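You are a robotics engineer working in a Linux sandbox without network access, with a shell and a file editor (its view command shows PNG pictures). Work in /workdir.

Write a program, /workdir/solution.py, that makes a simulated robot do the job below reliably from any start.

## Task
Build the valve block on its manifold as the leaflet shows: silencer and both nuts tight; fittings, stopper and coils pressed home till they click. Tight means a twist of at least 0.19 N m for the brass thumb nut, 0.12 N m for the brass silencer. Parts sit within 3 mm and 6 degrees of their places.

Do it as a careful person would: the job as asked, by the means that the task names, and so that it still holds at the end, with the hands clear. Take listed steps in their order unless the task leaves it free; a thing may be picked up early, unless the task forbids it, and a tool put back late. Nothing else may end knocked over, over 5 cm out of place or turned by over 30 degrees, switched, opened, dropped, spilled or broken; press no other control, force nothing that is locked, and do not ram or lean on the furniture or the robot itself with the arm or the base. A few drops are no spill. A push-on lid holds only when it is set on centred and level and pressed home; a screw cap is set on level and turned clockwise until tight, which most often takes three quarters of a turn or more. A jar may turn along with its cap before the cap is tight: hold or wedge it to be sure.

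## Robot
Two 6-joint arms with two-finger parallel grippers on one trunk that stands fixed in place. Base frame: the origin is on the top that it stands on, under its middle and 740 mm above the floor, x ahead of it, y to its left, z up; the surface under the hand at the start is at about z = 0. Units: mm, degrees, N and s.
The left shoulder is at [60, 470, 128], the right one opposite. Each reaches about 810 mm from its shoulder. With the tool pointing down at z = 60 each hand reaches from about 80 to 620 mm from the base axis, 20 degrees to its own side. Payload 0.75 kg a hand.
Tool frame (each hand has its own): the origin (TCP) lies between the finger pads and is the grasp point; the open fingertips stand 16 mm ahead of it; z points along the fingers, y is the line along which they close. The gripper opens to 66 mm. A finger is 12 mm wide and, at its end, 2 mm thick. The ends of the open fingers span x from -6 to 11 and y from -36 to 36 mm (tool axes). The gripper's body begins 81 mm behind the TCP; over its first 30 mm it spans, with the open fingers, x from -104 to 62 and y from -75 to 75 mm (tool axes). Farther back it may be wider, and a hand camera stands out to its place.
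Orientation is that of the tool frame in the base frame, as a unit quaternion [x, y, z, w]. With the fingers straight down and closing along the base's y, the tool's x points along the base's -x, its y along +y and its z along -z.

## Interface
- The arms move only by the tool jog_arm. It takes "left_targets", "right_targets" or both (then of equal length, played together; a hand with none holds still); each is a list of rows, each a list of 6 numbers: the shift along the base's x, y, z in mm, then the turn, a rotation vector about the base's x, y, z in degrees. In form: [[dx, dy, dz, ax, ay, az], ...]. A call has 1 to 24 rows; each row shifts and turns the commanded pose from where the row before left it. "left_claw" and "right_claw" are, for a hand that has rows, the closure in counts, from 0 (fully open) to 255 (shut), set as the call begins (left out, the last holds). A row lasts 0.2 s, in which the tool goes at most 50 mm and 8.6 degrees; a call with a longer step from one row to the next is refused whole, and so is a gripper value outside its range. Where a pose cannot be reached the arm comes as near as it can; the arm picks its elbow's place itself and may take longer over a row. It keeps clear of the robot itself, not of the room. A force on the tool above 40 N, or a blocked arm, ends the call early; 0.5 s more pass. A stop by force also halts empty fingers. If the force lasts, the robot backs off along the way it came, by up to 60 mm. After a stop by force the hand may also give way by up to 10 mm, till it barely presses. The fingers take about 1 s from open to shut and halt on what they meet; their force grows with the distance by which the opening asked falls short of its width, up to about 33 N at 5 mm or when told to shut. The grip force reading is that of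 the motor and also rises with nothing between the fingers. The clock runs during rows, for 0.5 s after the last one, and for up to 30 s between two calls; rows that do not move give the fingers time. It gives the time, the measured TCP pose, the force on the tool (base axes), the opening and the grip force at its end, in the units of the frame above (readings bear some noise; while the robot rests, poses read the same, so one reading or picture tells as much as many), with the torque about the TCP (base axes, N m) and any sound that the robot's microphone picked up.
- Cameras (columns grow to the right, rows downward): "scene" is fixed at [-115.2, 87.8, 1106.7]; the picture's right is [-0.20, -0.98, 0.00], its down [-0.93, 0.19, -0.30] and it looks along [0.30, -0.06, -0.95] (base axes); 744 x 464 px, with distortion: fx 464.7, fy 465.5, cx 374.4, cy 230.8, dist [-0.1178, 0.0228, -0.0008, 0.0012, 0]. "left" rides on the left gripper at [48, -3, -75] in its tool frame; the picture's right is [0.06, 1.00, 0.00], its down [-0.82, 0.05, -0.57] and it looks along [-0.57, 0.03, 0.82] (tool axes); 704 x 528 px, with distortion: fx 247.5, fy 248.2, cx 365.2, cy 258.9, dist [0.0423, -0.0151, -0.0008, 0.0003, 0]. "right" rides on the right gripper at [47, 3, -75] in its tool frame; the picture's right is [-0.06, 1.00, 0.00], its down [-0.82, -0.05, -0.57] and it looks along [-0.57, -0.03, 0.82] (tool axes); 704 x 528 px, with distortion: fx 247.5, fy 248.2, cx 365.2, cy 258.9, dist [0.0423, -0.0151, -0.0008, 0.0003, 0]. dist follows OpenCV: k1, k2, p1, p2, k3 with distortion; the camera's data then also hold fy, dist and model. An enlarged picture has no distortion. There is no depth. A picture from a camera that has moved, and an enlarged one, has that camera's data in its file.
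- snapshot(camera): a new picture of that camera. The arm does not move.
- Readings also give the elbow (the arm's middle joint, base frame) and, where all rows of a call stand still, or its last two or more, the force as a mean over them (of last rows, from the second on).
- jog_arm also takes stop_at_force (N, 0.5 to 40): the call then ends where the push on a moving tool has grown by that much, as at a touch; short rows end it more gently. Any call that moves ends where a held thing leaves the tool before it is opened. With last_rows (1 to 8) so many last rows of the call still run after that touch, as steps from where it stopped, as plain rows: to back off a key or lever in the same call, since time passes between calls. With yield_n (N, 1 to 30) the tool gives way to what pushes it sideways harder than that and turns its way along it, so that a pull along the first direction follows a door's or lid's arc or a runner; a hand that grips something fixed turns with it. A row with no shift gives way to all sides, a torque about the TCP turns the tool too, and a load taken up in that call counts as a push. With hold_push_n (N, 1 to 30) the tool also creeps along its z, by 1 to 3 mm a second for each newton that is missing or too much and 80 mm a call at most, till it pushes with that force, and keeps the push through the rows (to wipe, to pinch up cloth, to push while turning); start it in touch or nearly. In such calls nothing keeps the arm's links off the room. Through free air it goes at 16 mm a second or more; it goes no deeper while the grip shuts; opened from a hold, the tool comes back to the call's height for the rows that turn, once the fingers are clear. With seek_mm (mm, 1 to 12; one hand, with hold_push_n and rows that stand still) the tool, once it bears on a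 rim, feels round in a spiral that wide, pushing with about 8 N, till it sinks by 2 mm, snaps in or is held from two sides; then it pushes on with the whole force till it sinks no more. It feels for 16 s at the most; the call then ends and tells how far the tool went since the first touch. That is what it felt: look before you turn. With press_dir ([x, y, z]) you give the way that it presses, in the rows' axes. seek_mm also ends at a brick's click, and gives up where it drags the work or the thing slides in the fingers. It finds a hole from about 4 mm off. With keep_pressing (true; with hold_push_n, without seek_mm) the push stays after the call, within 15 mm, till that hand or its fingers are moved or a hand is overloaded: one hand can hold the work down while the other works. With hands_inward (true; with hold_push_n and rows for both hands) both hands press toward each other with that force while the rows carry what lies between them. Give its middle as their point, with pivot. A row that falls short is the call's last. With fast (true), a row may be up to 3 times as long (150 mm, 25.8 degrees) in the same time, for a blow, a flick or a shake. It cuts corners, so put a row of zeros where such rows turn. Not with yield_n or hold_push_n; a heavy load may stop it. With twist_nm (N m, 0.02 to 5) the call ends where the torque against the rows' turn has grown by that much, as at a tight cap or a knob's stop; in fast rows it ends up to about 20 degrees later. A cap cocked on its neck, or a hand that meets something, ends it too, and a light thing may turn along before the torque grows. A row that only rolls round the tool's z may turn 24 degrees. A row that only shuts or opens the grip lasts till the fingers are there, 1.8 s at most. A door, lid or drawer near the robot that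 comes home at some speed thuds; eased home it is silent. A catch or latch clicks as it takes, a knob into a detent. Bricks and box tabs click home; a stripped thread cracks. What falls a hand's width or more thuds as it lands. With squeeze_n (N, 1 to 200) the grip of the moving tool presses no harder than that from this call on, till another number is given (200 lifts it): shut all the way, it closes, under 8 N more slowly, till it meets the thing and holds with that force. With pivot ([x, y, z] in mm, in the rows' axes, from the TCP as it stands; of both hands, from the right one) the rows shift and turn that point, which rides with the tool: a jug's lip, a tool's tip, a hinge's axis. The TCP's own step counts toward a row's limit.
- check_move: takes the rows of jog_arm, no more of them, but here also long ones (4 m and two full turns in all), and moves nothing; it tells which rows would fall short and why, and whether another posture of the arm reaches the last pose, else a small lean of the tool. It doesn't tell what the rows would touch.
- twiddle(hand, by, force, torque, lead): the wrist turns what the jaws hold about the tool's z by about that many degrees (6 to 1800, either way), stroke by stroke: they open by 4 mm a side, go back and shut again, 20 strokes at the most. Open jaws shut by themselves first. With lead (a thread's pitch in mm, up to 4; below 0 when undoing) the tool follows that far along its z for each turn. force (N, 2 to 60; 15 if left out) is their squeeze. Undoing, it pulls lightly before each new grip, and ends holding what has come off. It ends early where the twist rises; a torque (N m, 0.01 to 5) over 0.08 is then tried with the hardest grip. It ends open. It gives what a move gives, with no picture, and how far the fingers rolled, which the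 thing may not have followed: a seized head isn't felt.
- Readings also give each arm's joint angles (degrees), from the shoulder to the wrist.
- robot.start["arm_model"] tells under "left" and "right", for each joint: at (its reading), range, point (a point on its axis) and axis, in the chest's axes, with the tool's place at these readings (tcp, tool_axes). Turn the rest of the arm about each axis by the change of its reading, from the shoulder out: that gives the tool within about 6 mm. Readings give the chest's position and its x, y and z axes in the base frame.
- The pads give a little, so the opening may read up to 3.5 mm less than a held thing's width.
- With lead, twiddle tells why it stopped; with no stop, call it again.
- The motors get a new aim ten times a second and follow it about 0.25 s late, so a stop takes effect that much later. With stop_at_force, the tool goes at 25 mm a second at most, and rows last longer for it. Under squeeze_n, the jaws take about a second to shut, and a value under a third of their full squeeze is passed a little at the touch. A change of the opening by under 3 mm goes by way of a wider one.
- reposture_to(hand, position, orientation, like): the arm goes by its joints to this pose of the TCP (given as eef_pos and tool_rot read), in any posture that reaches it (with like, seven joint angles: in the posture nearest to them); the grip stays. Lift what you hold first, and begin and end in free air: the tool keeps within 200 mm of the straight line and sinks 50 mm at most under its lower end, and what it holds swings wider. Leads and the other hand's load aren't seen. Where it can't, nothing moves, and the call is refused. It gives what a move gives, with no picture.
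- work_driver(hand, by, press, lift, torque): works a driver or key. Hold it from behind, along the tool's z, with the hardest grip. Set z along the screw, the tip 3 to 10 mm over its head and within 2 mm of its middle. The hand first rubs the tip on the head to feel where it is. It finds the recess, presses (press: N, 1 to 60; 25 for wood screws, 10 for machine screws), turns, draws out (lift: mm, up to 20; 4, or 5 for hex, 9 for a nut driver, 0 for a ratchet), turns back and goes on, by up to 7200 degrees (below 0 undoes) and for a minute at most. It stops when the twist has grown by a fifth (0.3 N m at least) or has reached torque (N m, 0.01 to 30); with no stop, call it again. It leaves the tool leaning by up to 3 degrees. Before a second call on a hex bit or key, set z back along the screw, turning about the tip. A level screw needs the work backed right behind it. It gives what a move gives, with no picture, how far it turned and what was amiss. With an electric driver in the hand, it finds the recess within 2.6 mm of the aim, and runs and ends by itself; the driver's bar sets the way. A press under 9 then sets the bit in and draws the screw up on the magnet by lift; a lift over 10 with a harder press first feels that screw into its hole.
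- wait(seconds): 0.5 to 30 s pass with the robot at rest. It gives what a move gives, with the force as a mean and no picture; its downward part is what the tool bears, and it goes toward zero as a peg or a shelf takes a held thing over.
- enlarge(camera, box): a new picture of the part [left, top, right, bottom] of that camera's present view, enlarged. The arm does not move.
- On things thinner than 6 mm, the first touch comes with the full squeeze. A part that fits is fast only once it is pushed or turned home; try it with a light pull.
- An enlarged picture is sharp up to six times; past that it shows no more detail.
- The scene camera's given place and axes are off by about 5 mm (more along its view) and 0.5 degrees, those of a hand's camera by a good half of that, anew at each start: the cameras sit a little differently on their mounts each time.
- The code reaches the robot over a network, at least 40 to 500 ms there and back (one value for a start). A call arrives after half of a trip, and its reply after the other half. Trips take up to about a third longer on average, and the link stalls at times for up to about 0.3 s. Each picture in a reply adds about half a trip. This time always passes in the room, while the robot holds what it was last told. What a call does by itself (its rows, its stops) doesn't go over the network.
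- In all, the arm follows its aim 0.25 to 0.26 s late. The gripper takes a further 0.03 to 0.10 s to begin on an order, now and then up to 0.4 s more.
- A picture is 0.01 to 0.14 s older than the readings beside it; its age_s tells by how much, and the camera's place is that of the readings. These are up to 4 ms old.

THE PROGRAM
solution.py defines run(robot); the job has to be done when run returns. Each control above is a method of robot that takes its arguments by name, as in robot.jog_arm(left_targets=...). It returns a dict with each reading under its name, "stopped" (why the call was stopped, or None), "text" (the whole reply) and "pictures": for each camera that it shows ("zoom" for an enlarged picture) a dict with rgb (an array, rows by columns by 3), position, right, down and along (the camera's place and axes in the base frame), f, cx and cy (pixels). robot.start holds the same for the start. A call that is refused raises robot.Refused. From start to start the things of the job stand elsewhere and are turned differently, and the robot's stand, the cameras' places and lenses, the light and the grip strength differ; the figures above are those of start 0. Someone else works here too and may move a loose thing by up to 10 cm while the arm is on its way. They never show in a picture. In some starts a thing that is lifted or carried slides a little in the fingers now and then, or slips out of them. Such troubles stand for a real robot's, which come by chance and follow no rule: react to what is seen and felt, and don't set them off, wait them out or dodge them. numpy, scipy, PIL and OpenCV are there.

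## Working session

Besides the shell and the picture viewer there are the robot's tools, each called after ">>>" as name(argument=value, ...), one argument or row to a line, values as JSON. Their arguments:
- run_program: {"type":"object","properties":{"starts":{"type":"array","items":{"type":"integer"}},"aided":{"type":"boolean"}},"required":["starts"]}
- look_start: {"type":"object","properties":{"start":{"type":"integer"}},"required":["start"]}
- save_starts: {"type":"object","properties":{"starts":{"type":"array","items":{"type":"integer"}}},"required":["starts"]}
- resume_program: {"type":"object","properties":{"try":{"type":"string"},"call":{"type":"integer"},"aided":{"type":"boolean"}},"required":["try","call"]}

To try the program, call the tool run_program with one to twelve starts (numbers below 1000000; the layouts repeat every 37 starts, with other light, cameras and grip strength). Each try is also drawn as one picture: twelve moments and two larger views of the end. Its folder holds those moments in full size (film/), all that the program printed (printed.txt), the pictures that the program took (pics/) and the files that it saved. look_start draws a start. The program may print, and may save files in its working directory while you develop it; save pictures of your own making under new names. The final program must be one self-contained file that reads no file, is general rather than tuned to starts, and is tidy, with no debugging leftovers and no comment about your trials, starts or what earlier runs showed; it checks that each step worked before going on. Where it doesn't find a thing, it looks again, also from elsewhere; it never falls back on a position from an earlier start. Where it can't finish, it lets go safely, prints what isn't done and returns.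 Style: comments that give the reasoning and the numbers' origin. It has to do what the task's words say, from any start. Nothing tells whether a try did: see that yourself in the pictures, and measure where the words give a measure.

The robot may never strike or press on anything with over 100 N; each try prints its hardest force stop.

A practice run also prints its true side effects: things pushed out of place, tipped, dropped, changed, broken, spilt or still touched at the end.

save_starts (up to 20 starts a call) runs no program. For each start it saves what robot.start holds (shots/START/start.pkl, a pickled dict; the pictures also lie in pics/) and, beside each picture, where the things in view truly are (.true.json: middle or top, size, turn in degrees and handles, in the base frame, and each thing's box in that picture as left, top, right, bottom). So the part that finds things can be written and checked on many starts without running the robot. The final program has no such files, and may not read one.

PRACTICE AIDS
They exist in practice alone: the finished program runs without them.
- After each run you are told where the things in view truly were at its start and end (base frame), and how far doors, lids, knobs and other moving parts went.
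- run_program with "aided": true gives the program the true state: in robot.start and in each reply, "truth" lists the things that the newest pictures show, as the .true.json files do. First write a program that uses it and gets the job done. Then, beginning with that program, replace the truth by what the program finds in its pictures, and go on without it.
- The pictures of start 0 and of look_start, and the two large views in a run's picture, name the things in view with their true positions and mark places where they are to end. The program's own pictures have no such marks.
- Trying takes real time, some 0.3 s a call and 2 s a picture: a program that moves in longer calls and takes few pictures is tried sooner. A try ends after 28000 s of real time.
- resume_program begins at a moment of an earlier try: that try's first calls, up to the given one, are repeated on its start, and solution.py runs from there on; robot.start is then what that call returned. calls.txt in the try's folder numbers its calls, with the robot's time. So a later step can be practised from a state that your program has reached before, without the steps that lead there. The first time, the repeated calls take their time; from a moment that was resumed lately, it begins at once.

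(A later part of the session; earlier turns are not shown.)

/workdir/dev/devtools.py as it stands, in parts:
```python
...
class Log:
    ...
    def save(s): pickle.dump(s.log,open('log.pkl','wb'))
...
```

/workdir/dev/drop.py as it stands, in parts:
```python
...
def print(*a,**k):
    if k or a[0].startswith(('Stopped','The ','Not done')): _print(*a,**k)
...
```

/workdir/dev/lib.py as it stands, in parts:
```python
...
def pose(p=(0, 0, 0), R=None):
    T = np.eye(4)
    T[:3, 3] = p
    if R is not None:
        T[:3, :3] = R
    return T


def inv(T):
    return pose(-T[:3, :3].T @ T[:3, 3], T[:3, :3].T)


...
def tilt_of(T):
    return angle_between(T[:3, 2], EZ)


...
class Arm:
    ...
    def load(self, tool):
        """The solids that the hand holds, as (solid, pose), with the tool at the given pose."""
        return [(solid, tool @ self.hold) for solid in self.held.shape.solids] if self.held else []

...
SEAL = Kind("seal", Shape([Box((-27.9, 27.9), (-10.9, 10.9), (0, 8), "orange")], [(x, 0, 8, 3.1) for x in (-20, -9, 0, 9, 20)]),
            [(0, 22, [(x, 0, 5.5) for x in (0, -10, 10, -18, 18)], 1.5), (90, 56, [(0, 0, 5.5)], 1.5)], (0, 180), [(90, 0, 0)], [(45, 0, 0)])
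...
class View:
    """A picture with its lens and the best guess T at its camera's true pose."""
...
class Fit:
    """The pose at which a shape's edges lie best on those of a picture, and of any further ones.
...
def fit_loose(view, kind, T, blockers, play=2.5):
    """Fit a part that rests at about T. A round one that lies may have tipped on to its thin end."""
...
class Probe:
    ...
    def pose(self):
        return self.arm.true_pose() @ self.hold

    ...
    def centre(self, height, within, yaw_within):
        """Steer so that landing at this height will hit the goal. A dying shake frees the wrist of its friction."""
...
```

```bash
cd /workdir; ls runs/051_start250 | head -20; sed -n 1,330p src/f_find.py
```

```text
calls.txt
film
film.png
pics
printed.txt
solution.py


# ----------------------------------------------------------------------------------------------
# Finding the loose parts by their colours and shapes
# ----------------------------------------------------------------------------------------------

# Hue and its tolerance, in degrees, once the table's grey is divided out.
HUES = {"red": (0, 15), "orange": (25, 14), "bronze": (33, 15), "brass": (43, 16), "yellow": (52, 14),
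        "green": (131, 40), "blue": (221, 28)}
WARM = ("orange", "bronze", "brass", "yellow")  # these overlap, so a blob of one may be any of them
# The flat tops of strap and rack are black, but with a sheen they are only a little darker than the table.
GREYS = ("black", "dark", "white")
FAMILIES = (WARM, ("red",), ("green",), ("blue",), ("black",), ("dark",), ("white",))
TABLE = Box((-75, 700), (-650, 610), (0, 30))  # the part of the table that the arms can reach


def ramp(x, zero, one):
    return np.clip((x - zero) / (one - zero), 0, 1)


def disc(diameter):
    return cv2.getStructuringElement(cv2.MORPH_ELLIPSE, (int(diameter) | 1,) * 2)


def stacked(view, shape, T):
    """(colour, outline in pixels) of a shape's solids, the farthest first."""
    height, layers = carry(inv(T), view.T[:3, 3])[2], []
    for solid in sorted(shape.solids, key=lambda s: -abs(s.middle[2] - height)):
        outline = view.silhouette(solid, T)
        if outline is not None and solid.colour == "white":  # only its lit top is brighter than the table
            corners = carry(T, solid.corners)
            top = view.project(corners[np.argsort(corners[:, 2])[4:]]).astype(np.float32)
            layers += [(None, outline), ("white", cv2.convexHull(top)[:, 0])]
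        elif outline is not None:
            layers.append((solid.colour, outline))
    return layers


def fill(canvas, polygon, value):
    cv2.fillPoly(canvas, [np.rint(polygon * 16).astype(np.int32)], value, cv2.LINE_8, 4)


class Blob:
    """A patch of one family of colours; cut tells that it may go on behind a finger or the picture's edge."""

    def __init__(self, family, outline, cut):
        self.family, self.cut = family, cut
        self.middle = (outline.min(0) + outline.max(0)) / 2
        self.size = np.linalg.norm(outline - self.middle, axis=1).max()


class Tints:
    """How much each pixel of a view looks like each of the parts' colours, from 0 to 1.

    clear marks the pixels that may show the table or what is on it: not the fingers, the leaflet or
    the mast. robot marks those that may show the robot's other parts, which have no colour.
    """

    def __init__(self, view, screens, robot, things, grey=None):
        self.view = view
        self.clear = view.cover([(TABLE, np.eye(4))]) & ~view.cover(view.blockers, 1.0) & ~view.cover(screens, 1.0)
        self.robot = view.cover(robot, 3.0)
        self.scale = view.focal[0] / max(view.T[2, 3], 60)  # about so many pixels to the millimetre
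        bare = self.clear & ~self.robot & ~view.cover(bodies_of(things), 4.0)
        shade = view.smooth / self.ground(bare, grey)
        hue, saturation, value = cv2.split(cv2.cvtColor(shade, cv2.COLOR_RGB2HSV))
        glare = ramp(view.smooth[..., 0], 232, 250)  # where red is clipped, warm colours pale and drift toward green
        vivid = ramp(saturation + 0.08 * glare, 0.18, 0.32) * ramp(value * saturation, 0.08, 0.16)
        self.plain = (ramp(saturation, 0.16, 0.1) * ramp(value, 0.6, 0.8) * ramp(value, 1.2, 1.08)).astype(np.float32)
        self.maps = {"black": ramp(value, 0.8, 0.55) * (1 - vivid), "dark": ramp(value, 0.94, 0.78) * (1 - vivid),
                     "white": ramp(shade.min(-1), 1.05, 1.17)}
        self.maps = {colour: image * ~self.robot for colour, image in self.maps.items()}
        for colour, (middle, width) in HUES.items():
            off = wrap(hue - middle)
            off = np.where((off > 0) & (colour in WARM), off * (1 - 0.6 * glare), off)
            self.maps[colour] = vivid * np.exp(-np.square(np.square(off / width)))
        self.maps = {colour: (image * self.clear).astype(np.float32) for colour, image in self.maps.items()}

    def ground(self, bare, grey):
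        """The table's colour under every pixel: a smooth mean of the pixels that are near it."""
        small = cv2.resize(self.view.smooth, None, fx=0.125, fy=0.125, interpolation=cv2.INTER_AREA) + 1
        bare = cv2.resize(bare.astype(np.float32), small.shape[1::-1], interpolation=cv2.INTER_AREA) > 0.9
        enough = bare.mean() > 0.05 or grey is None and bare.any()
        ground = self.grey = np.median(small[bare], 0) if enough else np.median(small, (0, 1)) if grey is None else grey
        blur = float(np.clip(6 * self.scale, 3, 20))
        for near in (0.25, 0.18, 0.13, 0.1):
            weight = (bare * np.exp(-(abs(np.log(small / ground)).max(-1) / near) ** 2)).astype(np.float32)[..., None]
            ground = ((cv2.GaussianBlur(small * weight, (0, 0), blur) + 0.01 * self.grey)
                      / (cv2.GaussianBlur(weight, (0, 0), blur)[..., None] + 0.01))
        return cv2.resize(ground.astype(np.float32), tuple(self.view.size))

    def confirms(self, thing, others):
        """The share of a thing that should show, and of that the shares in its colour and in the table's."""
        layers = stacked(self.view, thing.shape, thing.T)
        if not layers or not any(self.view.inside(outline).any() for _, outline in layers):
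            return 0.0, 0.0, 0.0
        canvas = np.zeros(self.clear.shape, np.uint8)
        for k, (_, outline) in enumerate(layers):
            fill(canvas, outline, k + 1)
        whole = cv2.contourArea(cv2.convexHull(np.vstack([outline for _, outline in layers]).astype(np.float32)))
        near = [other for other in others if norm(other.middle() - thing.middle()) < other.shape.radius + 70 and other is not thing]
        higher = bodies_of([other for other in near if other.middle()[2] > thing.T[2, 3] - 3])
        canvas[~self.clear | self.robot | self.view.cover(higher)] = 0
        seen = [cv2.dilate(self.maps[colour], disc(4 * self.scale))[canvas == k + 1]
                for k, (colour, _) in enumerate(layers) if colour]
        seen = np.concatenate(seen)
        if not len(seen):
            return 0.0, 0.0, 0.0
        return np.count_nonzero(canvas) / max(whole, 1), seen.mean(), self.plain[canvas > 0].mean()

    def foreign(self, shape, T, blockers):
        """The share of a shape's visible bulk that shows a colour which it does not have."""
        points = carry(T, shape.middle + 0.8 * (shape.skin - shape.middle))
        points = points[~self.view.hidden(points, self.view.blockers + blockers, 1.0)]
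        others = [colour for family in FAMILIES[:4] if not set(family) & set(shape.colours) for colour in family]
        return self.view.lookup(np.max([self.maps[colour] for colour in others], 0), points).sum() / max(len(points), 1)

    def unexplained(self, things):
        """The maps without what the known things account for."""
        # Anything has shadows and highlights; but the manifold's top is lit, so a black part on it shows.
        parts = self.view.cover(bodies_of([thing for thing in things if thing.shape is not MANIFOLD]), 3.0)
        manifold = [thing for thing in things if thing.shape is MANIFOLD]
        free = ~parts & ~self.view.cover(bodies_of(manifold), 4.0)
        top = self.view.cover([(MANIFOLD_TOP, thing.T) for thing in manifold]) & ~parts
        maps = {"white": self.maps["white"] * free, "black": self.maps["black"] * (free | top),
                "dark": self.maps["dark"] * free + self.maps["black"] * top}
        for family in FAMILIES[:4]:
            alike = [thing for thing in things if set(thing.shape.colours) & set(family)]
            free = ~self.view.cover(bodies_of(alike), 2.5)
            maps.update({colour: self.maps[colour] * free for colour in family})
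        return maps

    def blobs(self, things):
        """The patches of colour that no known thing explains."""
        maps, found = self.unexplained(things), []
        rim = cv2.erode(self.clear.astype(np.uint8), disc(5), borderValue=0) == 0
        for family in FAMILIES:
            # Holes in the manifold and shadows' cores are black too, but narrower than any black part.
            least = {"black": 14, "dark": 12, "white": 10}.get(family[0], 5)
            mask = (np.max([maps[colour] for colour in family], 0) > 0.6).astype(np.uint8)
            mask = cv2.morphologyEx(mask, cv2.MORPH_OPEN, disc(least * self.scale * 0.9))
            for outline in cv2.findContours(mask, cv2.RETR_EXTERNAL, cv2.CHAIN_APPROX_NONE)[0]:
                if len(outline) > 8:
                    found.append(Blob(family, self.view.on_level(outline[::3, 0], 15.0), rim[outline[:, 0, 1], outline[:, 0, 0]].any()))
        return found

    def match(self, maps, shape, T, reach):
        """Slide a shape by up to reach (mm) to where its colours fit best: (likeness, pose).

        Likeness is the share of its coloured faces that have their colour, less the share of a
        narrow band round it that has the colour too.
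        """
        view, middle = self.view, carry(T, shape.middle)
        cell = max(0.7, shape.radius / 45)
        zoom, at = 1 / (cell * view.scale_at(middle)), view.project(middle)
        layers = [(colour, (outline - at) * zoom) for colour, outline in stacked(view, shape, T)]
        if not layers:
            return -1.0, T
        extent = np.max([abs(outline).max(0) for _, outline in layers], 0)
        half = np.minimum(np.ceil(extent + 4 / cell + 2), 300).astype(int)
        canvas = np.zeros(2 * half[::-1] + 1, np.uint8)
        for colour, outline in layers:
            fill(canvas, outline + half, 2 + shape.colours.index(colour) if colour else 1)
        band = (cv2.dilate(canvas, disc(8 / cell)) > 0) & (cv2.dilate((canvas > 1).astype(np.uint8), disc(3)) == 0)
        masks = [canvas == 2 + k for k in range(len(shape.colours))]
        areas = np.array([mask.sum() for mask in masks]) + 1e-3
        shares, slide = np.sqrt(areas) / np.sqrt(areas).sum(), int(reach / cell)
        warp, likeness = np.c_[np.eye(2) * zoom, half + slide - at * zoom], 0
        for colour, mask, area, share in zip(shape.colours, masks, areas, shares):
            window = cv2.warpAffine(maps[colour], warp, tuple(2 * (half + slide) + 1))
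            spill = 0.5 if colour in ("black", "dark") else 1.0  # its own shadow lies round a black part
            pattern = share * (mask / area - spill * band / (band.sum() + 1))
            if area < 1 and colour not in WARM:  # a colour that this pose hides must not be there
                pattern = (canvas > 0) * -cell ** 2 / 100
            likeness = likeness + cv2.matchTemplate(window, pattern.astype(np.float32), cv2.TM_CCORR)
        row, column = np.unravel_index(likeness.argmax(), likeness.shape)
        there = view.on_level(at + (vec(column, row) - slide) / zoom, middle[2])[0]
        return float(likeness.max()), shifted(T, there - middle)


def seam_step(view, T):
    """How much the brightness changes across the seam of a block at T, on the side that faces the camera most."""
    eye = carry(inv(T), view.T[:3, 3])
    corner = np.sign(eye) * (27.8, 10.8, 0)
    side = np.linspace(corner, corner * ((1, -1, 0) if abs(eye[0]) > abs(eye[1]) else (-1, 1, 0)), 25)[3:-3]
    greys = view.lookup(view.smooth.mean(-1), carry(T, side[:, None] + np.outer(np.linspace(7.5, 12.5, 11), EZ)))
    return np.ptp(np.median(greys, 0))


def fit_loose(view, kind, T, blockers, play=2.5):
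    """Fit a part that rests at about T. A round one that lies may have tipped on to its thin end."""
    lying = kind.round and abs(T[2, 2]) < 0.9
    length = play * max(1, kind.shape.radius / 40) if abs(T[2, 1]) < 0.5 else play  # a bar's ends are less sure
    spin = 0.01 if kind.round and not lying else min(4.0, 120 * play / 2.5 / kind.shape.radius)
    along = rot(EZ * heading(T[:3, 2])) if lying else rot(EZ * (heading(T[:3, 1]) - 90))
    pivot = inv(T) @ pose(carry(T, kind.shape.middle), along)
    spread = (play, length, 1.5, 0.3, 4 if lying and kind is not COIL else 0.3, spin)
    fit = Fit(view, kind.shape, T, spread, blockers, pivot)
    if kind not in (BLOCK, COIL):
        return fit
    # Turned over, these have the same outline. The coil's red dot tells; of the block, the holes in its base or else its seam.
    over = pose(kind.shape.middle, rot(EX * 180)) @ pose(-kind.shape.middle)
    fits = [fit, Fit(view, kind.shape, fit.T @ over, spread, blockers, over @ pivot)]
    slants = [angle_between(view.T[:3, 3] - fit.T[:3, 3], -fit.T[:3, 2]) for fit in fits]
    if kind is COIL:
        red = (view.smooth[..., 0] > 1.3 * view.smooth[..., 1:].max(-1) + 5).astype(np.uint8)
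        red = cv2.dilate(red, disc(4 * view.scale_at(T[:3, 3])))  # from the side the dot is a sliver
        dots = [view.lookup(red, carry(fit.T, COIL.shape.solids[1].surface(0.8))).mean() for fit in fits]
        return fits[np.argmax(dots) if max(dots) > 0.1 else np.argmin(slants)]  # a dot that does not show faces away
    if min(slants) > 55:
        return max(fits, key=lambda fit: seam_step(view, fit.T))
    showing = np.argmin(slants)
    face, *holes = view.lookup(view.smooth.mean(-1), carry(fits[showing].T, np.outer((0, -20, 20), EX)))
    return fits[showing if max(holes) < 0.8 * face else 1 - showing]


class Study:
    """The search, in several views at once, for a part that may lie anyhow within REACH of a centre.

    Random poses are bred to fit its colour; the edges then decide between the best of them.
    """

    REACH = 100

    def __init__(self, kind, centre, all_tints, known):
        self.kind, self.bodies, self.random = kind, bodies_of(known), np.random.default_rng(0)
        self.views, self.maps, fresh = [tints.view for tints in all_tints], [], []
        for tints in all_tints:  # where the part could be hidden, the lack of its colour counts for less
            hidden = tints.view.cover([body for body in self.bodies if body[0] is not MANIFOLD.solids[0]])
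            hidden |= ~tints.clear
            self.maps.append(np.max([tints.maps[colour] for colour in kind.shape.colours] + [0.3 * hidden], 0))
            fresh.append(np.max([tints.unexplained(known)[colour] for colour in kind.shape.colours], 0))
        # A map of the known things' heights, by the millimetre.
        self.corner, self.heights = centre[:2] - 250, np.zeros((500, 500), np.float32)
        for corners in sorted((carry(T, solid.corners) for solid, T in self.bodies), key=lambda c: c[:, 2].max()):
            outline = cv2.convexHull((corners[:, :2] - self.corner).astype(np.float32))[:, 0]
            fill(self.heights, outline, corners[:, 2].max())
        self.heights = cv2.erode(self.heights, disc(3))
        bulk = Shape([solid for solid in kind.shape.solids if solid.colour], spacing=2.0)
        self.middle, self.half = bulk.middle, np.ptp(bulk.corners, axis=0) / 2
        self.levers = np.sqrt(self.half @ self.half - self.half ** 2)  # mm to the radian about each of its axes
        self.coloured = (self.random.choice(bulk.skin, 70) - bulk.middle) * (1 - 0.7 / self.half)
        self.whole = (self.random.choice(kind.shape.skin, 70) - bulk.middle) * np.resize((1, 0.6), (70, 1))
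        # Spots that all views allow. The lines of sight to those whose colour nothing known explains should meet the part.
        spots = self.random.uniform((*(centre[:2] - self.REACH), 0), (*(centre[:2] + self.REACH), 100), (200000, 3))
        chance = self.colour_at(spots) ** 6 * (self.gaps(spots) > 0)
        news = [view.lookup(image, spots) for view, image in zip(self.views, fresh)]
        self.spots = self.draw(spots, chance * (0.1 + np.mean(news, 0)), 2048)
        self.eyes = np.repeat([view.T[:3, 3] for view in self.views], 30, 0)
        self.sights = np.vstack([self.draw(spots, chance * new, 30) for new in news]) - self.eyes

    def draw(self, spots, chance, count):
        return self.random.choice(spots, count, p=(chance + 1e-9) / (chance + 1e-9).sum())

    def colour_at(self, points):
        return np.mean([view.lookup(image, points) for view, image in zip(self.views, self.maps)], 0)

    def gaps(self, points):
        cells = np.clip(points[..., :2] - self.corner, 0, 499).astype(int)
        return points[..., 2] - self.heights[cells[..., 1], cells[..., 0]]

    def scores(self, middles, turns):
        """A part should have its colour all over and explain what is new, and must neither sink in nor float."""
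        coloured, whole = (middles[:, None] + points @ turns.transpose(0, 2, 1) for points in (self.coloured, self.whole))
        eyes, sights = (self.eyes - middles[:, None]) @ turns, self.sights @ turns + 1e-9
        enter, leave = ((side * np.sign(sights) * self.half - eyes) / sights for side in (-1, 1))
        explained, gaps = (enter.max(-1) < leave.min(-1)).mean(1), self.gaps(whole)
        sunk, afloat = (gaps < -3).mean(1), ramp(gaps.min(1), 3, 15)
        return 0.7 * self.colour_at(coloured).mean(1) + 0.3 * explained - 2 * sunk - 0.3 * afloat

    def breed(self):
        """Poses that fit the colours, the best first. In each round the better half go on, with twice the children each."""
        middles, count = self.spots, len(self.spots)
        turns = Rotation.random(count, self.random).as_matrix()
        for step in np.geomspace(6, 0.8, 12):
            steps = self.random.normal(size=(len(middles), count // len(middles), 6)) * step
            steps[:, 0] = 0
            spins = Rotation.from_rotvec((steps[..., 3:] / self.levers).reshape(-1, 3)).as_matrix()
            middles, turns = middles[:, None] + steps[..., :3], turns[:, None] @ spins.reshape(len(middles), -1, 3, 3)
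            scores = self.scores(middles.reshape(-1, 3), turns.reshape(-1, 3, 3)).reshape(len(middles), -1)
            rows = np.argsort(-scores.max(1))[:max(64, len(middles) // 2)]
            middles, turns = middles[rows, scores.argmax(1)[rows]], turns[rows, scores.argmax(1)[rows]]
        return [pose(middle - turn @ self.middle, turn) for middle, turn in zip(middles, turns)]

    def guesses(self):
        """The best poses that differ. Colour hardly tells which way round a part lies, so each is also turned over."""
        shape, found = self.kind.shape, []
        flips = [pose(self.middle, rot(axis * 180)) @ pose(-self.middle) for axis in (np.zeros(3), EX, EY, EZ)]
        for T in [T @ flip for T in self.breed() for flip in flips]:
            skin = cKDTree(carry(T, shape.skin))
            if len(found) < 20 and all(skin.query(carry(other, shape.corners))[0].max() > 4 for other in found):
                found.append(T)
        return found

    def judge(self, T, spread):
        """(score, fit) for a guess that may be off by so many millimetres."""
        shape, angles = self.kind.shape, np.minimum(spread / self.levers / RAD, 15) * (1, 1, not self.kind.round)
        near = [(solid, at) for solid, at in self.bodies if solid.distance(carry(inv(at) @ T, shape.middle)) < shape.radius + 50]
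        fit = Fit(self.views[0], shape, T, (spread, spread, spread, *angles), near, grow=-0.5, further=self.views[1:])
        colour = self.scores(carry(fit.T, self.middle)[None], fit.T[None, :3, :3])[0]
        return fit.support * min(fit.count / 100, 1) + colour, fit

    def best(self):
        """(score, fit) of the likeliest pose."""
        firsts = sorted((self.judge(T, 2.5) for T in self.guesses()), key=lambda result: -result[0])
        return max(firsts[:1] + [self.judge(fit.T, 1.2) for _, fit in firsts[:4]], key=lambda result: result[0])


class Finder:
    """Keeps the cell's list of loose parts true to what the hands' cameras show."""

    CELL = 20.0

    def __init__(self, cell, stock):
        self.cell, self.stock = cell, stock  # stock: how many there are of each kind
        grid = np.meshgrid(*[np.arange(a + 25, b - 20, self.CELL) for a, b in TABLE.ends[:2]], [15.0])
        self.spots = np.stack(grid, -1).reshape(-1, 3)
        self.doubt = np.ones(len(self.spots))  # how much each spot still wants looking at
        self.greys = {}
        self.fallen = {}  # the kinds of which one has fallen, and where it did
        self.puzzles = []  # (score, kinds, place) of the blobs that nothing was found to fit

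    def loose(self, kind=None):
        return [t for t in self.cell.things if isinstance(t, Part) and not t.seat and kind in (None, t.kind)]

    def missing(self, kind):
        return self.stock[kind] - sum(isinstance(t, Part) and t.kind is kind for t in self.cell.things)

    def standing(self):
        """The manifold and the parts that are not in a hand."""
```

```bash
cd /workdir; sed -n 150,232p src/c_shapes.py; cat runs/051_start250/pics/488_zoom.json; ls dev
```

```text
MAST_FOOT = Shape([Round(52, (0, 54)), Round(42, (54, 108))], spacing=8.0)
MAST = Shape([Round(24, (0, 900))], spacing=12.0)
MAST_POSE = pose((0, 0, 95), rot(EY * -18))
ARM_BASE = Shape([Round(106, (0, 12)), Round(80, (12, 160))], spacing=8.0)
# The leaflet is an A3 sheet on a stand that leans back by 30 degrees; its frame is on the table.
LEAFLET = Shape([Box((-1, 0), (-210, 210), (0, 297))], spacing=100.0)
LEAFLET_LEAN = pose((0, 0, 7), rot(EY * 30))
STAND = Shape([Box((-8, 12), (-219, 219), (-6, 307))], spacing=10.0)
STAND_FOOT = Shape([Box((0, 175), (-219, 219), (0, 12))], spacing=12.0)


class Kind:
    """A kind of part.

    grips lists how fingers can take it: the heading of the closing axis, the width across that,
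    the spots that the pads may lie on, and the lowest height for the fingertips.
    turns are the turns about its upright axis that leave it the same; tumbles are the other ways
    in which it can come to rest, as turns from upright; tipped are turns from which it falls upright,
    well short of its balance (70 degrees for a seal, 61 for the strap).
    """

    def __init__(self, name, shape, grips, turns, tumbles=(), tipped=()):
        self.name, self.shape, self.grips, self.turns = name, shape, grips, turns
        self.round = len(turns) > 2
        self.spins = np.array([pose(R=rot(EZ * turn)) for turn in turns])
        self.rests = [shape.resting(rot(turn)) for turn in [(0, 0, 0), *tumbles]]
        self.tipped = [shape.resting(rot(turn)) for turn in tipped]


def valve(name, colour):
    # It is 56 by 22 by 28, but the body's edges are rounded and so show 0.2 mm further in.
    # The white one has no stem, and where its bare metal base lies uppermost that looks white too.
    blank = colour == "white"
    solids = [Box((-27.9, 27.9), (-10.9, 10.9), (0, 10), colour if blank else None), Box((-27.8, 27.8), (-10.8, 10.8), (10, 27.8), colour)]
    stem = [] if blank else [Round(4.5, (27.8, 44.5), x=STEM), Round(4.5, (44.5, 46), None, 3.2, STEM)]
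    grips = [(0, 22, [(x, 0, 21) for x in (0, -12, 12)], 12), (90, 56, [(0, 0, 21)], 12)]
    tumbles = [(90, 0, 0), (0, 90, 0)] + ([(-90, 0, 0), (0, -90, 0), (0, 203, 0)] if stem else [(180, 0, 0)])
    shape = Shape(solids + stem, [(x, 0, 0, 3.25) for x in (-20, 20)])
    return Kind(name, shape, grips, (0,) if stem else (0, 180), tumbles)


def turned_part(name, solids, circles, width, height, lowest, tilts=(90, 180)):
    """A round kind. It is gripped at one height, where it has this width, and comes to rest at these tilts."""
    return Kind(name, Shape(solids, circles, 3.0), [(0, width, [(0, 0, height)], lowest)], range(0, 360, 15),
                [(0, tilt, 0) for tilt in tilts])


SILENCER = turned_part("silencer", [Round(4.9, (0, 8), "brass"), Round(11.8, (8, 22), "brass"),
                                    Round(10, (22, 42), "bronze", 8), Round(8, (42, 44), "bronze", 6)], (), 23.6, 17, 11, (100, 180))
FITTING = turned_part("fitting", [Round(3.9, (0, 10)), Round(7.5, (10, 16)), Round(7.5, (16, 32), "blue")],
                      [(0, 0, 32, 2.9)], 15, 23, 17)
STOPPER = turned_part("stopper", [Round(3.9, (0, 10), "red"), Round(7.5, (10, 26), "red"),
                                  Round(7.5, (26, 28), "red", 5.7)], (), 15, 18, 11.5)
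NUT = turned_part("thumb nut", [Round(7, (0, 6), "brass"), Round(13, (6, 18), "brass")], [(0, 0, 18, 3.3)], 26, 13, 7, (90, 180, 44))
COIL = turned_part("coil", [Round(11, (0, 23.7), "black"), Round(4, (23.7, 25.3), "red")], [(0, 0, 0, 4.7)], 22, 12, 4)
SEAL = Kind("seal", Shape([Box((-27.9, 27.9), (-10.9, 10.9), (0, 8), "orange")], [(x, 0, 8, 3.1) for x in (-20, -9, 0, 9, 20)]),
            [(0, 22, [(x, 0, 5.5) for x in (0, -10, 10, -18, 18)], 1.5), (90, 56, [(0, 0, 5.5)], 1.5)], (0, 180), [(90, 0, 0)], [(45, 0, 0)])
STRAP = Kind("strap", Shape([Box((-9, 9), (-114, 114), (0, 10), "dark")], [(0, y, 10, 3.4) for y in (-100, 100)]),
             [(90, 18, [(0, y, 7) for y in (0, -12, 12)], 2)], (0, 180), [(0, 90, 0)], [(0, 50, 0)])
RACK = Kind("rack", Shape([Box((-18, 18), (-94, 94), (0, 16), "dark")], [(0, y, 16, 4.2) for y in range(-76, 77, 38)]), [], (0, 180))
SPOT = turned_part("spot", [Round(1, (-10, 0))], (), 0, 0, 0)  # no part: a point to put the fingertips on
BLOCK = valve("blanking block", "white")
VALVES = [valve(colour + " valve", colour) for colour in ("blue", "green", "yellow")] + [BLOCK]


def finger(side):
    """A finger's hull at zero opening: x from, x to, inner and outer y, for four heights z."""
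    levels = ((TIP, -5, 7, 0, 2), (0, -11, 13, 1.3, 8.5), (-45, -31, 30, 5, 27), (-73, -33, 27, 6, 28))
    return Solid([(x, side * y, z) for z, x0, x1, y0, y1 in levels for x in (x0, x1) for y in (y0, y1)])


FINGERS = {side: finger(side) for side in (-1, 1)}
# The rest of the hand, with 5 mm to spare all round.
HAND_BODY = (Box((-45, 36), (-82, 82), (-107, -67)),  # the rail of the fingers
             Box((25, 68), (-17, 17), (-99, -66)),  # the hand's camera
             Box((-122, -35), (-37, 37), (-145, -86)),  # the bracket opposite
             Box((-47, 45), (-45, 45), (-235, -100)))  # the wrist
HAND_CORNERS = np.vstack([box.corners for box in HAND_BODY])
LINK = Round(50, (-40, 340))  # generous for the upper arm and the forearm


def fingers_at(T, opening):
    return [(FINGERS[side], T @ pose((0, side * opening / 2, 0))) for side in FINGERS]
{"position": [351.0, 291.9, 136.3], "right": [0.9298, -0.3681, -0.0047], "down": [-0.2977, -0.7595, 0.5784], "along": [-0.2165, -0.5364, -0.8157], "f": 449.1, "cx": 388.8, "cy": 455.3, "age_s": 0.097}__pycache__
base0.py
blk.py
blk2.py
calls.py
cmd.py
cmd2.py
cmd3.py
cmd4.py
coil1.py
devtools.py
dr1.py
draw.py
drop.py
drop2.py
drop3.py
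drops.py
e1.py
e10.py
e11.py
e12.py
e13.py
e14.py
e15.py
e16.py
e17.py
e18.py
e19.py
e2.py
e20.py
e21.py
e22.py
e23.py
e24.py
e25.py
e26.py
e27.py
e28.py
e29.py
e3.py
e30.py
e31.py
e32.py
e4.py
e5.py
e6.py
e7.py
e8.py
e9.py
felt.py
finds.py
first.py
full.py
geo0.py
heard.py
lib.py
mast.py
near.py
nf.sh
off.py
part14.py
pic.py
plans.py
replay.py
res.py
restore.py
seam.py
seam2.py
slips.py
st0.py
st1.py
st2.py
strap.py
strap2.py
strap3.py
strap4.py
sum.sh
tumble.py
tw.py
tw2.py
tw3.py
tw4.py
v0.py
wsag.py
x1.py
x10.py
x11.py
x12.py
x13.py
x14.py
x2.py
x20.py
x3.py
x4.py
x5.py
x6.py
x7.py
x8.py
x9.py
```

```bash
cd /workdir; sed -n 330,566p src/f_find.py; cat dev/replay.py; sed -n '466,490p' runs/051_start250/calls.txt
```

```text
        """The manifold and the parts that are not in a hand."""
        held = [arm.held for arm in self.cell.arms]
        return [t for t in self.cell.things if t is self.cell.manifold or isinstance(t, Part) and t not in held]

    def tints(self, arm, view):
        view.blockers = view.blockers + arm.load(arm.true_pose())
        fixed = [thing for thing in self.cell.things if not isinstance(thing, Part) and thing is not self.cell.manifold]
        robot = bodies_of([thing for thing in fixed if thing.shape in (ARM_BASE, MAST_FOOT)])
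        screens = bodies_of([thing for thing in fixed if thing.shape not in (ARM_BASE, MAST_FOOT)])
        tints = Tints(view, screens, robot + arm.bodies()[:1] + self.cell.other(arm).bodies(), self.standing(), self.greys.get(arm))
        self.greys[arm] = tints.grey
        return tints

    def suspect(self, point, radius, weight):
        self.doubt += weight * (np.linalg.norm((self.spots - point)[:, :2], axis=1) < radius)

    def forget(self, part):
        """A part is not where it was. Whoever moved it, it will not have gone much over 10 cm."""
        self.cell.things.remove(part)
        self.suspect(part.middle(), 130, 2.0)

    def lose(self, part):
        self.fallen[part.kind] = part.middle()
        self.forget(part)

    def observe(self, arm):
        """Take a wide picture, drop the parts that it belies and add those that it newly shows."""
        view = self.cell.look(arm)
        tints = self.tints(arm, view)
        self.doubt[self.shown(view, self.cell.things)] *= 0.1
        for part in [part for part in self.loose() if part is not arm.held]:
            shown, agreement, bare = tints.confirms(part, self.standing())
            if shown > 0.55 and agreement < 0.55 and bare > 0.3 and view.scale_at(part.middle()) > 0.45:
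                # In the hand's shade white is no brighter than the lit table, but the edges still show.
                blockers = self.solids_near(part.middle(), 30, part)
                if part.kind is not BLOCK or fit_loose(view, BLOCK, part.T, blockers).support < 0.45:
                    self.forget(part)
        tried, blobs = [], tints.blobs(self.standing())
        while blobs and len(tried) < 24:
            tried.append(min(blobs, key=lambda blob: norm(blob.middle - view.T[:3, 3])))
            if self.examine(arm, tints, tried[-1]):
                blobs = tints.blobs(self.standing())
            blobs = [blob for blob in blobs if not any(blob.family == t.family and norm(blob.middle - t.middle) < 10 for t in tried)]
        return tints

    def examine(self, arm, tints, blob):
        """Enlarge a blob and add the part that it is; if that fails, it is worth another look."""
        # Parts of one colour may touch and make one blob; but any piece of a black bar would pass for a coil.
        least = 0.6 * blob.size if blob.family[0] in GREYS else 0.3 * min(blob.size, 40)
        most = 2 * blob.size if blob.cut else 4 * blob.size + 5 * (blob.family == ("red",))
        kinds = [kind for kind in self.stock if set(kind.shape.colours) & set(blob.family)
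                 and least < kind.shape.radius < most and (self.missing(kind) > 0 or self.loose(kind) and kind not in (STRAP, RACK))]
        eye, part = tints.view.T[:3, 3], None
        if kinds and norm((eye - blob.middle)[:2]) < 1.4 * eye[2]:
            if tints.view.scale_at(blob.middle) < 1.5:
                radius = max(55, 1.3 * blob.size, 2.3 * max(kind.shape.radius for kind in kinds) - blob.size)
                tints = self.tints(arm, self.cell.look(arm, around(blob.middle, radius)))
            part, hope = self.identify(tints, kinds, blob)
            if not part:
                self.suspect(blob.middle, min(blob.size, 90) + 20, hope ** 4)
                self.puzzles.append((hope, kinds, blob.middle))
        if part:
            self.cell.things.append(part)
        return part

    def supports(self, kind, rest, middle):
        """Heights on which a part near middle may rest: the table, the manifold, the rack or its holes."""
        heights = [0.0]
        for thing in [self.cell.manifold] + self.loose(RACK):
            top, here = thing.shape.solids[0], carry(inv(thing.T), middle)
            if kind is not RACK and (abs(here - top.middle) < top.high - top.middle + 12)[:2].all():
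                heights.append(thing.T[2, 3] + top.high[2])
                if kind in (SILENCER, FITTING, STOPPER) and rest is kind.rests[0]:
                    heights.append(heights[-1] - kind.shape.solids[0].z[1])
        return heights

    def oddness(self, kind, T):
        """How much more proof a pose needs: parts stand upright on the table, unless they are slim or have fallen."""
        likely = kind in self.fallen or kind in (SILENCER, FITTING, STOPPER) and tilt_of(T) < 135
        return (0.0 if tilt_of(T) < 20 else 0.04 if likely else 0.14) + 0.03 * (kind.shape.bottom(T) > 4)

    def solids_near(self, point, above, but=None):
        """The solids near a point that reach over a height, and so may hide what lies there."""
        near = [t for t in self.standing() if t is not but and norm(t.middle() - point) < t.shape.radius + 80]
        return [(solid, T) for solid, T in bodies_of(near) if carry(T, solid.corners)[:, 2].max() > above]

    def identify(self, tints, kinds, blob):
        """The part of these kinds, however it lies, that explains a blob best, or None; and its score."""
        view, known, middle, size = tints.view, self.standing(), blob.middle, blob.size
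        maps, pixel, trials = tints.unexplained(known), view.project(middle), []
        for kind in kinds:
            reach = min(max(size, kind.shape.radius - 0.6 * size) + 6, kind.shape.radius + size)
            step = 15 if kind.shape.radius < 50 else 4
            for rest in kind.rests:
                upright = abs(rest[2, 2]) > 0.9
                yaws = [0] if kind.round and upright else range(0, 180 if upright and 180 in kind.turns else 360, step)
                for height in self.supports(kind, rest, middle):
                    spot = view.on_level(pixel, height + carry(rest, kind.shape.middle)[2])[0]
                    found = [tints.match(maps, kind.shape, pose((*spot[:2], height), rot(EZ * yaw)) @ rest, reach) for yaw in yaws]
                    found.sort(key=lambda match: -match[0])
                    ways = [T[:3, 0] + T[:3, 2] for _, T in found]  # the best that lies another way gets a try too
                    turned = [match for match, way in zip(found, ways) if angle_between(way, ways[0]) > 70]
                    trials += [(likeness - self.oddness(kind, T), kind, T) for likeness, T in found[:1] + turned[:1]]
        trials.sort(key=lambda trial: -trial[0])
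        best = (0.0, None)
        for likeness, kind, T in trials[:6]:
            if likeness < max(0.4, trials[0][0] - 0.25):
                break
            fit = fit_loose(view, kind, T, self.solids_near(middle, kind.shape.bottom(T) + 17))
            likeness, odd = tints.match(maps, kind.shape, fit.T, 0)[0], self.oddness(kind, fit.T)
            whole = view.lookup(tints.clear, carry(fit.T, kind.shape.skin)).mean()
            if kind in (STRAP, RACK):  # a shadow is paler than a bar, and a dark edge of the furniture has no ends
                beyond = carry(fit.T, kind.shape.middle + np.outer((-1, 1), EY) * (kind.shape.radius + 9))
                ends = view.lookup(tints.clear, beyond) & (view.lookup(maps["black"], beyond) < 0.7)
                whole *= likeness > 0.75 and ends.all()
            score = likeness + fit.support - odd
            self.cell.note("  try", kind.name, likeness, fit.support, whole, blob.cut, fit.T)
            if score > best[0]:
                in_view = whole >= 0.99 if blob.cut and odd else whole > 0.9
                sure = likeness > 0.5 + 2 * odd and fit.support > 0.45 + odd and in_view
                best = (score, Part(kind, fit.T, score) if sure else None)
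        self.cell.note("blob", blob.family[0], blob.middle.round(), blob.size, best[1] and best[1].name)
        return best[1], best[0]

    def pinpoint(self, arm, part):
        """From close by, measure where a loose part is. If it does not fit its place, find it anew."""
        self.observe(arm)
        if part not in self.cell.things:
            raise Changed("the %s is gone from its place" % part.name)
        view = self.cell.look(arm, around(part.middle(), part.shape.radius + 22))
        self.cell.things.remove(part)
        fit = fit_loose(view, part.kind, part.T, self.solids_near(part.middle(), part.shape.bottom(part.T) + 17))
        part.T, tints = fit.T, self.tints(arm, view)
        likeness = tints.match(tints.unexplained(self.standing()), part.shape, fit.T, 0)[0]
        self.cell.note("pinpoint", part.name, fit.support, likeness, fit.T, fit.change if fit.count else None)
        if fit.support < 0.5 or (fit.support < 0.75 or likeness < 0.6) and not part.askew():
            found, score = self.identify(tints, [part.kind], Blob(part.shape.colours, around(part.middle(), 10), False))
            if found and score > likeness + fit.support + 0.05:
                part.T = found.T
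            elif fit.support + max(likeness, 0.4 * (part.kind is BLOCK)) < 0.85:  # shade or its own base may hide its colour
                self.suspect(part.middle(), 130, 2.0)
                raise Changed("no %s is to be made out at its place" % part.name)
        self.cell.things.append(part)

    def shown(self, view, things):
        """Which spots a view shows well, with room for a whole part round each."""
        eye = view.T[:3, 3]
        away = np.linalg.norm((self.spots - eye)[:, :2], axis=1)
        shown = (away < 1.1 * eye[2]) & (carry(inv(view.T), self.spots)[:, 2] > 60)
        tall = bodies_of([thing for thing in things if not isinstance(thing, Part) and thing.shape is not MANIFOLD])
        for offset in ((25, 0, 0), (-25, 0, 0), (0, 25, 0), (0, -25, 0)):
            points = self.spots[shown] + offset
            shown[shown] = view.inside(view.project(points)) & ~view.hidden(points, view.blockers, 1.0)
        shown[shown] = ~view.hidden(self.spots[shown] + EZ * 15, tall, 0.0)
        return shown

    def search(self, kinds, tries=24):
        """Look from one place after another until all the parts of these kinds are known."""
        cell, options = self.cell, []
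        if all(self.missing(kind) <= 0 for kind in kinds):
            return True
        for arm in cell.arms:
            for x, y, roll in itertools.product(range(20, 621, 100), range(-60, 561, 120), (-60, 0, 60)):
                goal = cell.viewpoint(arm, vec(x, y * arm.side, 0), 330, roll, -5)
                if goal is not None:
                    options.append([arm, goal, self.shown(cell.lens(arm, goal, OPEN), cell.things), 1.0])
        for _ in range(tries):
            def worth(option):  # doubt cleared, for the time that it takes (about 25 joint degrees a second)
                arm, goal, shown, fresh = option
                return fresh * self.doubt[shown].sum() / (5 + abs(goal - arm.q).max() / 25 + 5 * cell.in_the_way(arm))

            option = max(options, key=worth)
            option[3] *= 0.05
            option[0].set_claw(OPEN)
            cell.travel(*option[:2])
            self.observe(option[0])
            if all(self.missing(kind) <= 0 for kind in kinds):
                return True
        return False

    def study(self, kind, point, guess=None):
        """Look at a place from four sides, and add the part of this kind that lies there. A guess at its pose stands unless it is beaten."""
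        cell, M, centre, seen = self.cell, self.cell.manifold.T, vec(*point[:2], 30), []
        arm = min(cell.arms, key=lambda arm: norm(arm.chain.shoulder - centre))
        arm.set_claw(OPEN)
        for lean, side in ((-10, 0), (10, 30), (35, 0), (10, -30)):
            goal = cell.viewpoint(arm, centre, 250, -heading(centre - arm.chain.shoulder), lean, side)
            if goal is not None:
                cell.travel(arm, goal)
                view = cell.look(arm, around(centre, Study.REACH + kind.shape.radius / 4))
                # The manifold, where it shows, brings the views into line with each other.
                parts = bodies_of([thing for thing in self.standing() if thing is not cell.manifold])
                fit = Fit(view, MANIFOLD_MARKS, M, (1.5, 1.5, 1.5, 0.3, 0.3, 0.3), parts, inv(M) @ pose(centre))
                if fit.support > 0.5 and fit.count > 60:
                    view.T = M @ inv(fit.T) @ view.T
                seen.append(self.tints(arm, view))
        if len(seen) > 1:
            study = Study(kind, centre, seen, self.standing())
            score, fit = study.best()
            bar = 1.25 if guess is None else study.judge(guess, 0.7)[0] + 0.08  # a perfect fit scores 2
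            self.cell.note("study", kind.name, len(seen), score, bar, fit.support, fit.count, fit.T)
            guess = fit.T if score > bar else guess
        if guess is not None:
            cell.things.append(Part(kind, guess, np.inf))

    def hunt(self, kind):
        """Search the table for a missing part.

        Between times, study the likeliest places: where it fell, a puzzling blob, the work.
        """
        studied, self.puzzles = [], []
        for tries, puzzles in ((4, 0), (8, 9), (12, 9), (0, 0), (0, 0)):
            if self.search([kind], tries):
                return
            places = [self.fallen[kind]] if kind in self.fallen else []
            places += [place for score, kinds, place in sorted(self.puzzles, key=lambda p: -p[0]) if score > 0.8 and kind in kinds][:puzzles]
            places += [carry(self.cell.manifold.T, (-15, y, 0)) for y in (65, -65)]
            for place in [place for place in places if all(norm((place - other)[:2]) > 60 for other in studied)][:1]:
                self.study(kind, place)
                studied.append(place)

    def find(self, kind):
        """The loose parts of a kind. One that has fallen is sought out first, for it may lie on the work."""
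        known = self.loose(kind)
        if known and kind not in self.fallen:
            self.search([kind], 6)
        else:
            self.hunt(kind)
        # A fallen part that fits poorly or touches something may lean on that.
        for part in self.loose(kind) if kind in self.fallen else []:
            touches = cKDTree(np.vstack(self.cell.room(part).clouds)).query(carry(part.T, part.shape.skin))[0].min() < 5
            if part not in known and part.proof < (np.inf if touches else 1.45):
                self.cell.things.remove(part)
                self.study(kind, part.middle(), part.T)
        if not self.loose(kind):
            raise Missing("no %s was found" % kind.name)
        return self.loose(kind)
# replay.py run [v]: run the finder again on a try's pictures
from draw import *
import sys,time
STOCK={SILENCER:1,FITTING:3,STOPPER:1,SEAL:4,STRAP:1,NUT:2,COIL:3,RACK:1,**{v:1 for v in VALVES}}
def short(v):
    if isinstance(v,np.ndarray) and v.shape==(4,4): return '@(%.0f %.0f %.0f h%.0f t%.0f)'%(*v[:3,3],heading(v[:3,0] if abs(v[2,2])>.7 else v[:3,2]),angle_between(v[:3,2],EZ))
    return '%.2f'%v if isinstance(v,(float,np.floating)) else str(v)
def replay(name,verbose=False):
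    R=Run(name);c=Cell(R);c.arms=[R.A['left'],R.A['right']];c.manifold=Thing('manifold',MANIFOLD,R.M);c.things.append(c.manifold)
    now=[0];c.note=lambda *a:print('  c%d'%now[0],*map(short,a)) if verbose or a[0]=='leaflet' else None
    first=int([l for l in open(R.d+'notes.txt') if 'leaflet' in l][-1].split()[0][1:]);ov=[]
    for h in ('left','right'):
        j=min(j for j,p in enumerate(R.pics) if p[1]==h);v=R.view(j);ov.append((R.A[h],R.A[h].q,v))
    w=Thing('w',STAND,np.eye(4));c.things.append(w);c.find_leaflet(ov,w);f=Finder(c,STOCK);t=time.process_time();n=0
    starts=[j for j,p in enumerate(R.pics) if p[0]>first and R.log[p[0]-1][0]=='jog_arm']+[len(R.pics)];done=None
    for j,e in zip(starts,starts[1:]):
        vs=[R.view(k) for k in range(j,e)];v=vs[0];a=R.A[v.hand];o=c.other(a);now[0]=R.pics[j][0]
        o.read([r for _,_,r in R.log[:now[0]] if 'left_opening' in r][-1]);z=[0]
        def look(arm,points=None):
            if points is None: return v
            z[0]+=1;m=points.mean(0);return max([w for w in vs if w is v or w.inside(w.project(m+(points-m)*.55)).all()],key=lambda w:w.focal[0])
        c.look=look;old=set(f.loose());f.observe(a);n+=z[0]
        if old-set(f.loose()): print('  c%d lost'%now[0],[(p.name,short(p.T)) for p in old-set(f.loose())])
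        if done is None and all(f.missing(k)<=0 for k in STOCK): done=starts.index(j)+1
    print(name,'views',len(starts)-1,'done',done,'zooms',n,'cpu %.0f'%(time.process_time()-t),{k.name:f.missing(k) for k in STOCK if f.missing(k)},
          'odd',[(p.name,short(p.T)) for p in f.loose() if p.T[2,2]<.9 or p.T[2,3]>3 or f.missing(p.kind)<0])
    return c,f,R
if __name__=='__main__':
    for n in sys.argv[1].split(','): replay(n,len(sys.argv)>2)
466 581.5 s jog_arm
467 581.6 s snapshot
468 581.7 s enlarge
469 583.4 s jog_arm
470 585.0 s jog_arm
471 586.6 s jog_arm
472 588.4 s jog_arm
473 593.5 s jog_arm
474 593.5 s enlarge
475 595.3 s jog_arm
476 597.3 s jog_arm
477 599.2 s jog_arm
478 601.2 s jog_arm
479 602.6 s jog_arm
480 603.6 s jog_arm
481 605.1 s jog_arm
482 605.2 s enlarge
483 606.3 s jog_arm
484 607.3 s jog_arm
485 609.0 s jog_arm
486 610.3 s jog_arm
487 610.4 s enlarge
488 614.2 s jog_arm
489 614.2 s snapshot
490 614.4 s enlarge
```

```bash
cd /workdir; python3 - <<'E'
from PIL import Image, ImageDraw
n=['465_zoom','474_zoom','479_zoom','482_left','487_left','520_zoom']
W=Image.new('RGB',(1800,920))
for i,k in enumerate(n):
    im=Image.open(f'runs/051_start250/pics/{k}.png').convert('RGB'); print(k,im.size)
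    im.thumbnail((600,460)); ImageDraw.Draw(im).text((5,5),k,fill='red'); W.paste(im,(i%3*600,i//3*460))
W.save('/tmp/m.png')
E
ls runs/051_start250/pics | grep -E '^4[3-9]' | grep png | tr '\n' ' '
```

```text
465_zoom (704, 525)
474_zoom (704, 525)
479_zoom (704, 525)
482_left (704, 528)
487_left (704, 528)
520_zoom (704, 525)
430_zoom.png 438_zoom.png 445_zoom.png 451_zoom.png 456_left.png 457_zoom.png 465_zoom.png 474_zoom.png 479_zoom.png 482_left.png 487_left.png 488_zoom.png 495_zoom.png 
```

View /tmp/m.png

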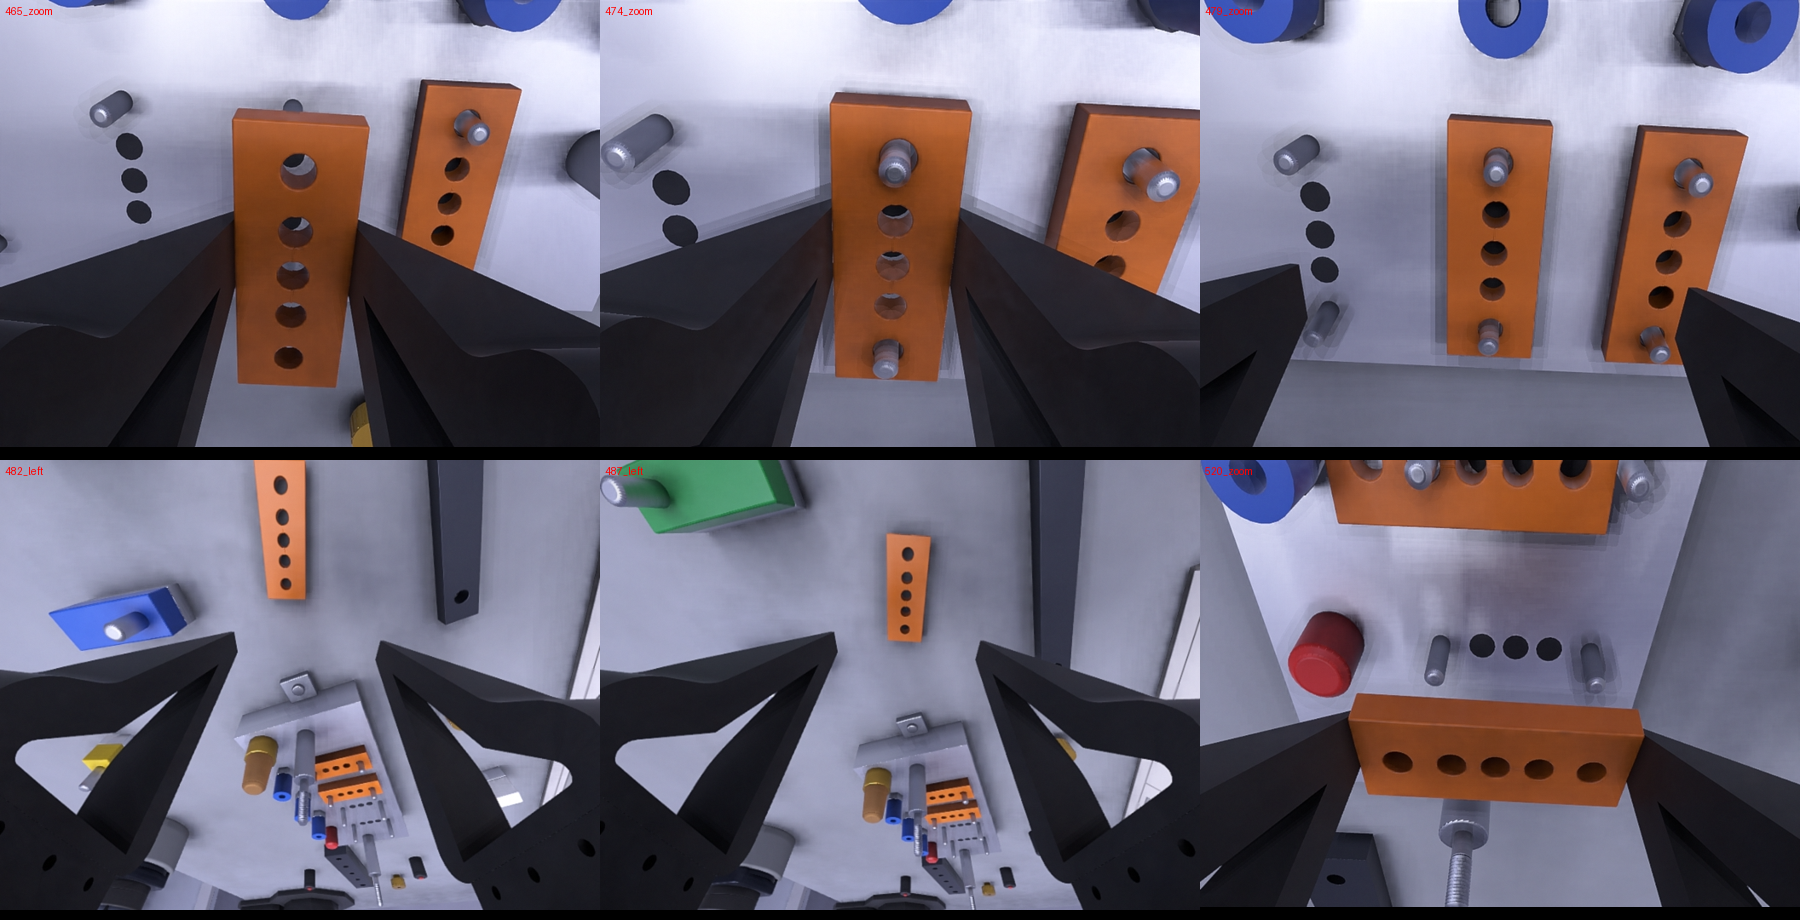

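```bash
cd /workdir/dev; cat > alias.py <<'E'
from lib import *
import json,time
from PIL import Image
def view(run,k):
    d=json.load(open(f'../runs/{run}/pics/{k}.json')); d={a:(np.array(b) if isinstance(b,list) else b) for a,b in d.items()}
    d['rgb']=np.array(Image.open(f'../runs/{run}/pics/{k}.png').convert('RGB')); return View(d)
C={'488_zoom':([(288,128),(366,132),(350,318),(289,316)],(0,0)),
   '495_zoom':([(836,18),(987,33),(937,339),(831,332)],(600,0)),
   '501_zoom':([(1431,37),(1577,44),(1533,342),(1429,338)],(1200,0)),
   '506_zoom':([(245,569),(351,578),(322,823),(239,820)],(0,500)),
   '508_zoom':([(731,696),(762,609),(950,733),(908,803)],(600,500))}
obj=np.array([(27.9,10.9,8),(27.9,-10.9,8),(-27.9,-10.9,8),(-27.9,10.9,8)],float)
def truepose(v,k):
    px=(np.array(C[k][0],float)-C[k][1])*704/600
    K=np.array([[v.focal[0],0,v.centre[0]],[0,v.focal[1],v.centre[1]],[0,0,1]])
    n,rs,ts,e=cv2.solvePnPGeneric(obj,px,K,None,flags=cv2.SOLVEPNP_IPPE)
    Ts=[v.T@pose(t.ravel(),cv2.Rodrigues(r)[0]) for r,t in zip(rs,ts)]
    T=max(Ts,key=lambda T:T[2,2])
    for s in (3,1): T=Fit(v,SEAL.shape,T,(s/2,s/2,s,s,s,s/2)).T
    return T
if __name__=='__main__':
  for k in C:
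    v=view('051_start250',k); T=truepose(v,k); print(k,T[:3,3].round(1),tilt_of(T).round(1))
    for name,sp in (('loose',None),('near',(1.2,1,1.2,1,3,1.5)),('far',(4,4,6,7,7,5))):
        out=[];t=time.process_time()
        for dx in (0,-20,-15,-11,-9,-6,6,9,11,15,20):
            G=T@pose((dx,0,0))
            f=fit_loose(v,SEAL,G,[]) if sp is None else Fit(v,SEAL.shape,G,sp)
            out.append('%d>%.0f:%.2f'%(dx,(inv(T)@f.T)[0,3],f.support))
        print('  ',name,*out,'%.2fs'%((time.process_time()-t)/11))
E
python3 alias.py
```

```text
Traceback (most recent call last):
  File "/workdir/dev/alias.py", line 23, in <module>
    v=view('051_start250',k); T=truepose(v,k); print(k,T[:3,3].round(1),tilt_of(T).round(1))
                                                                        ^^^^^^^^^^^^^^^^
AttributeError: 'float' object has no attribute 'round'
```

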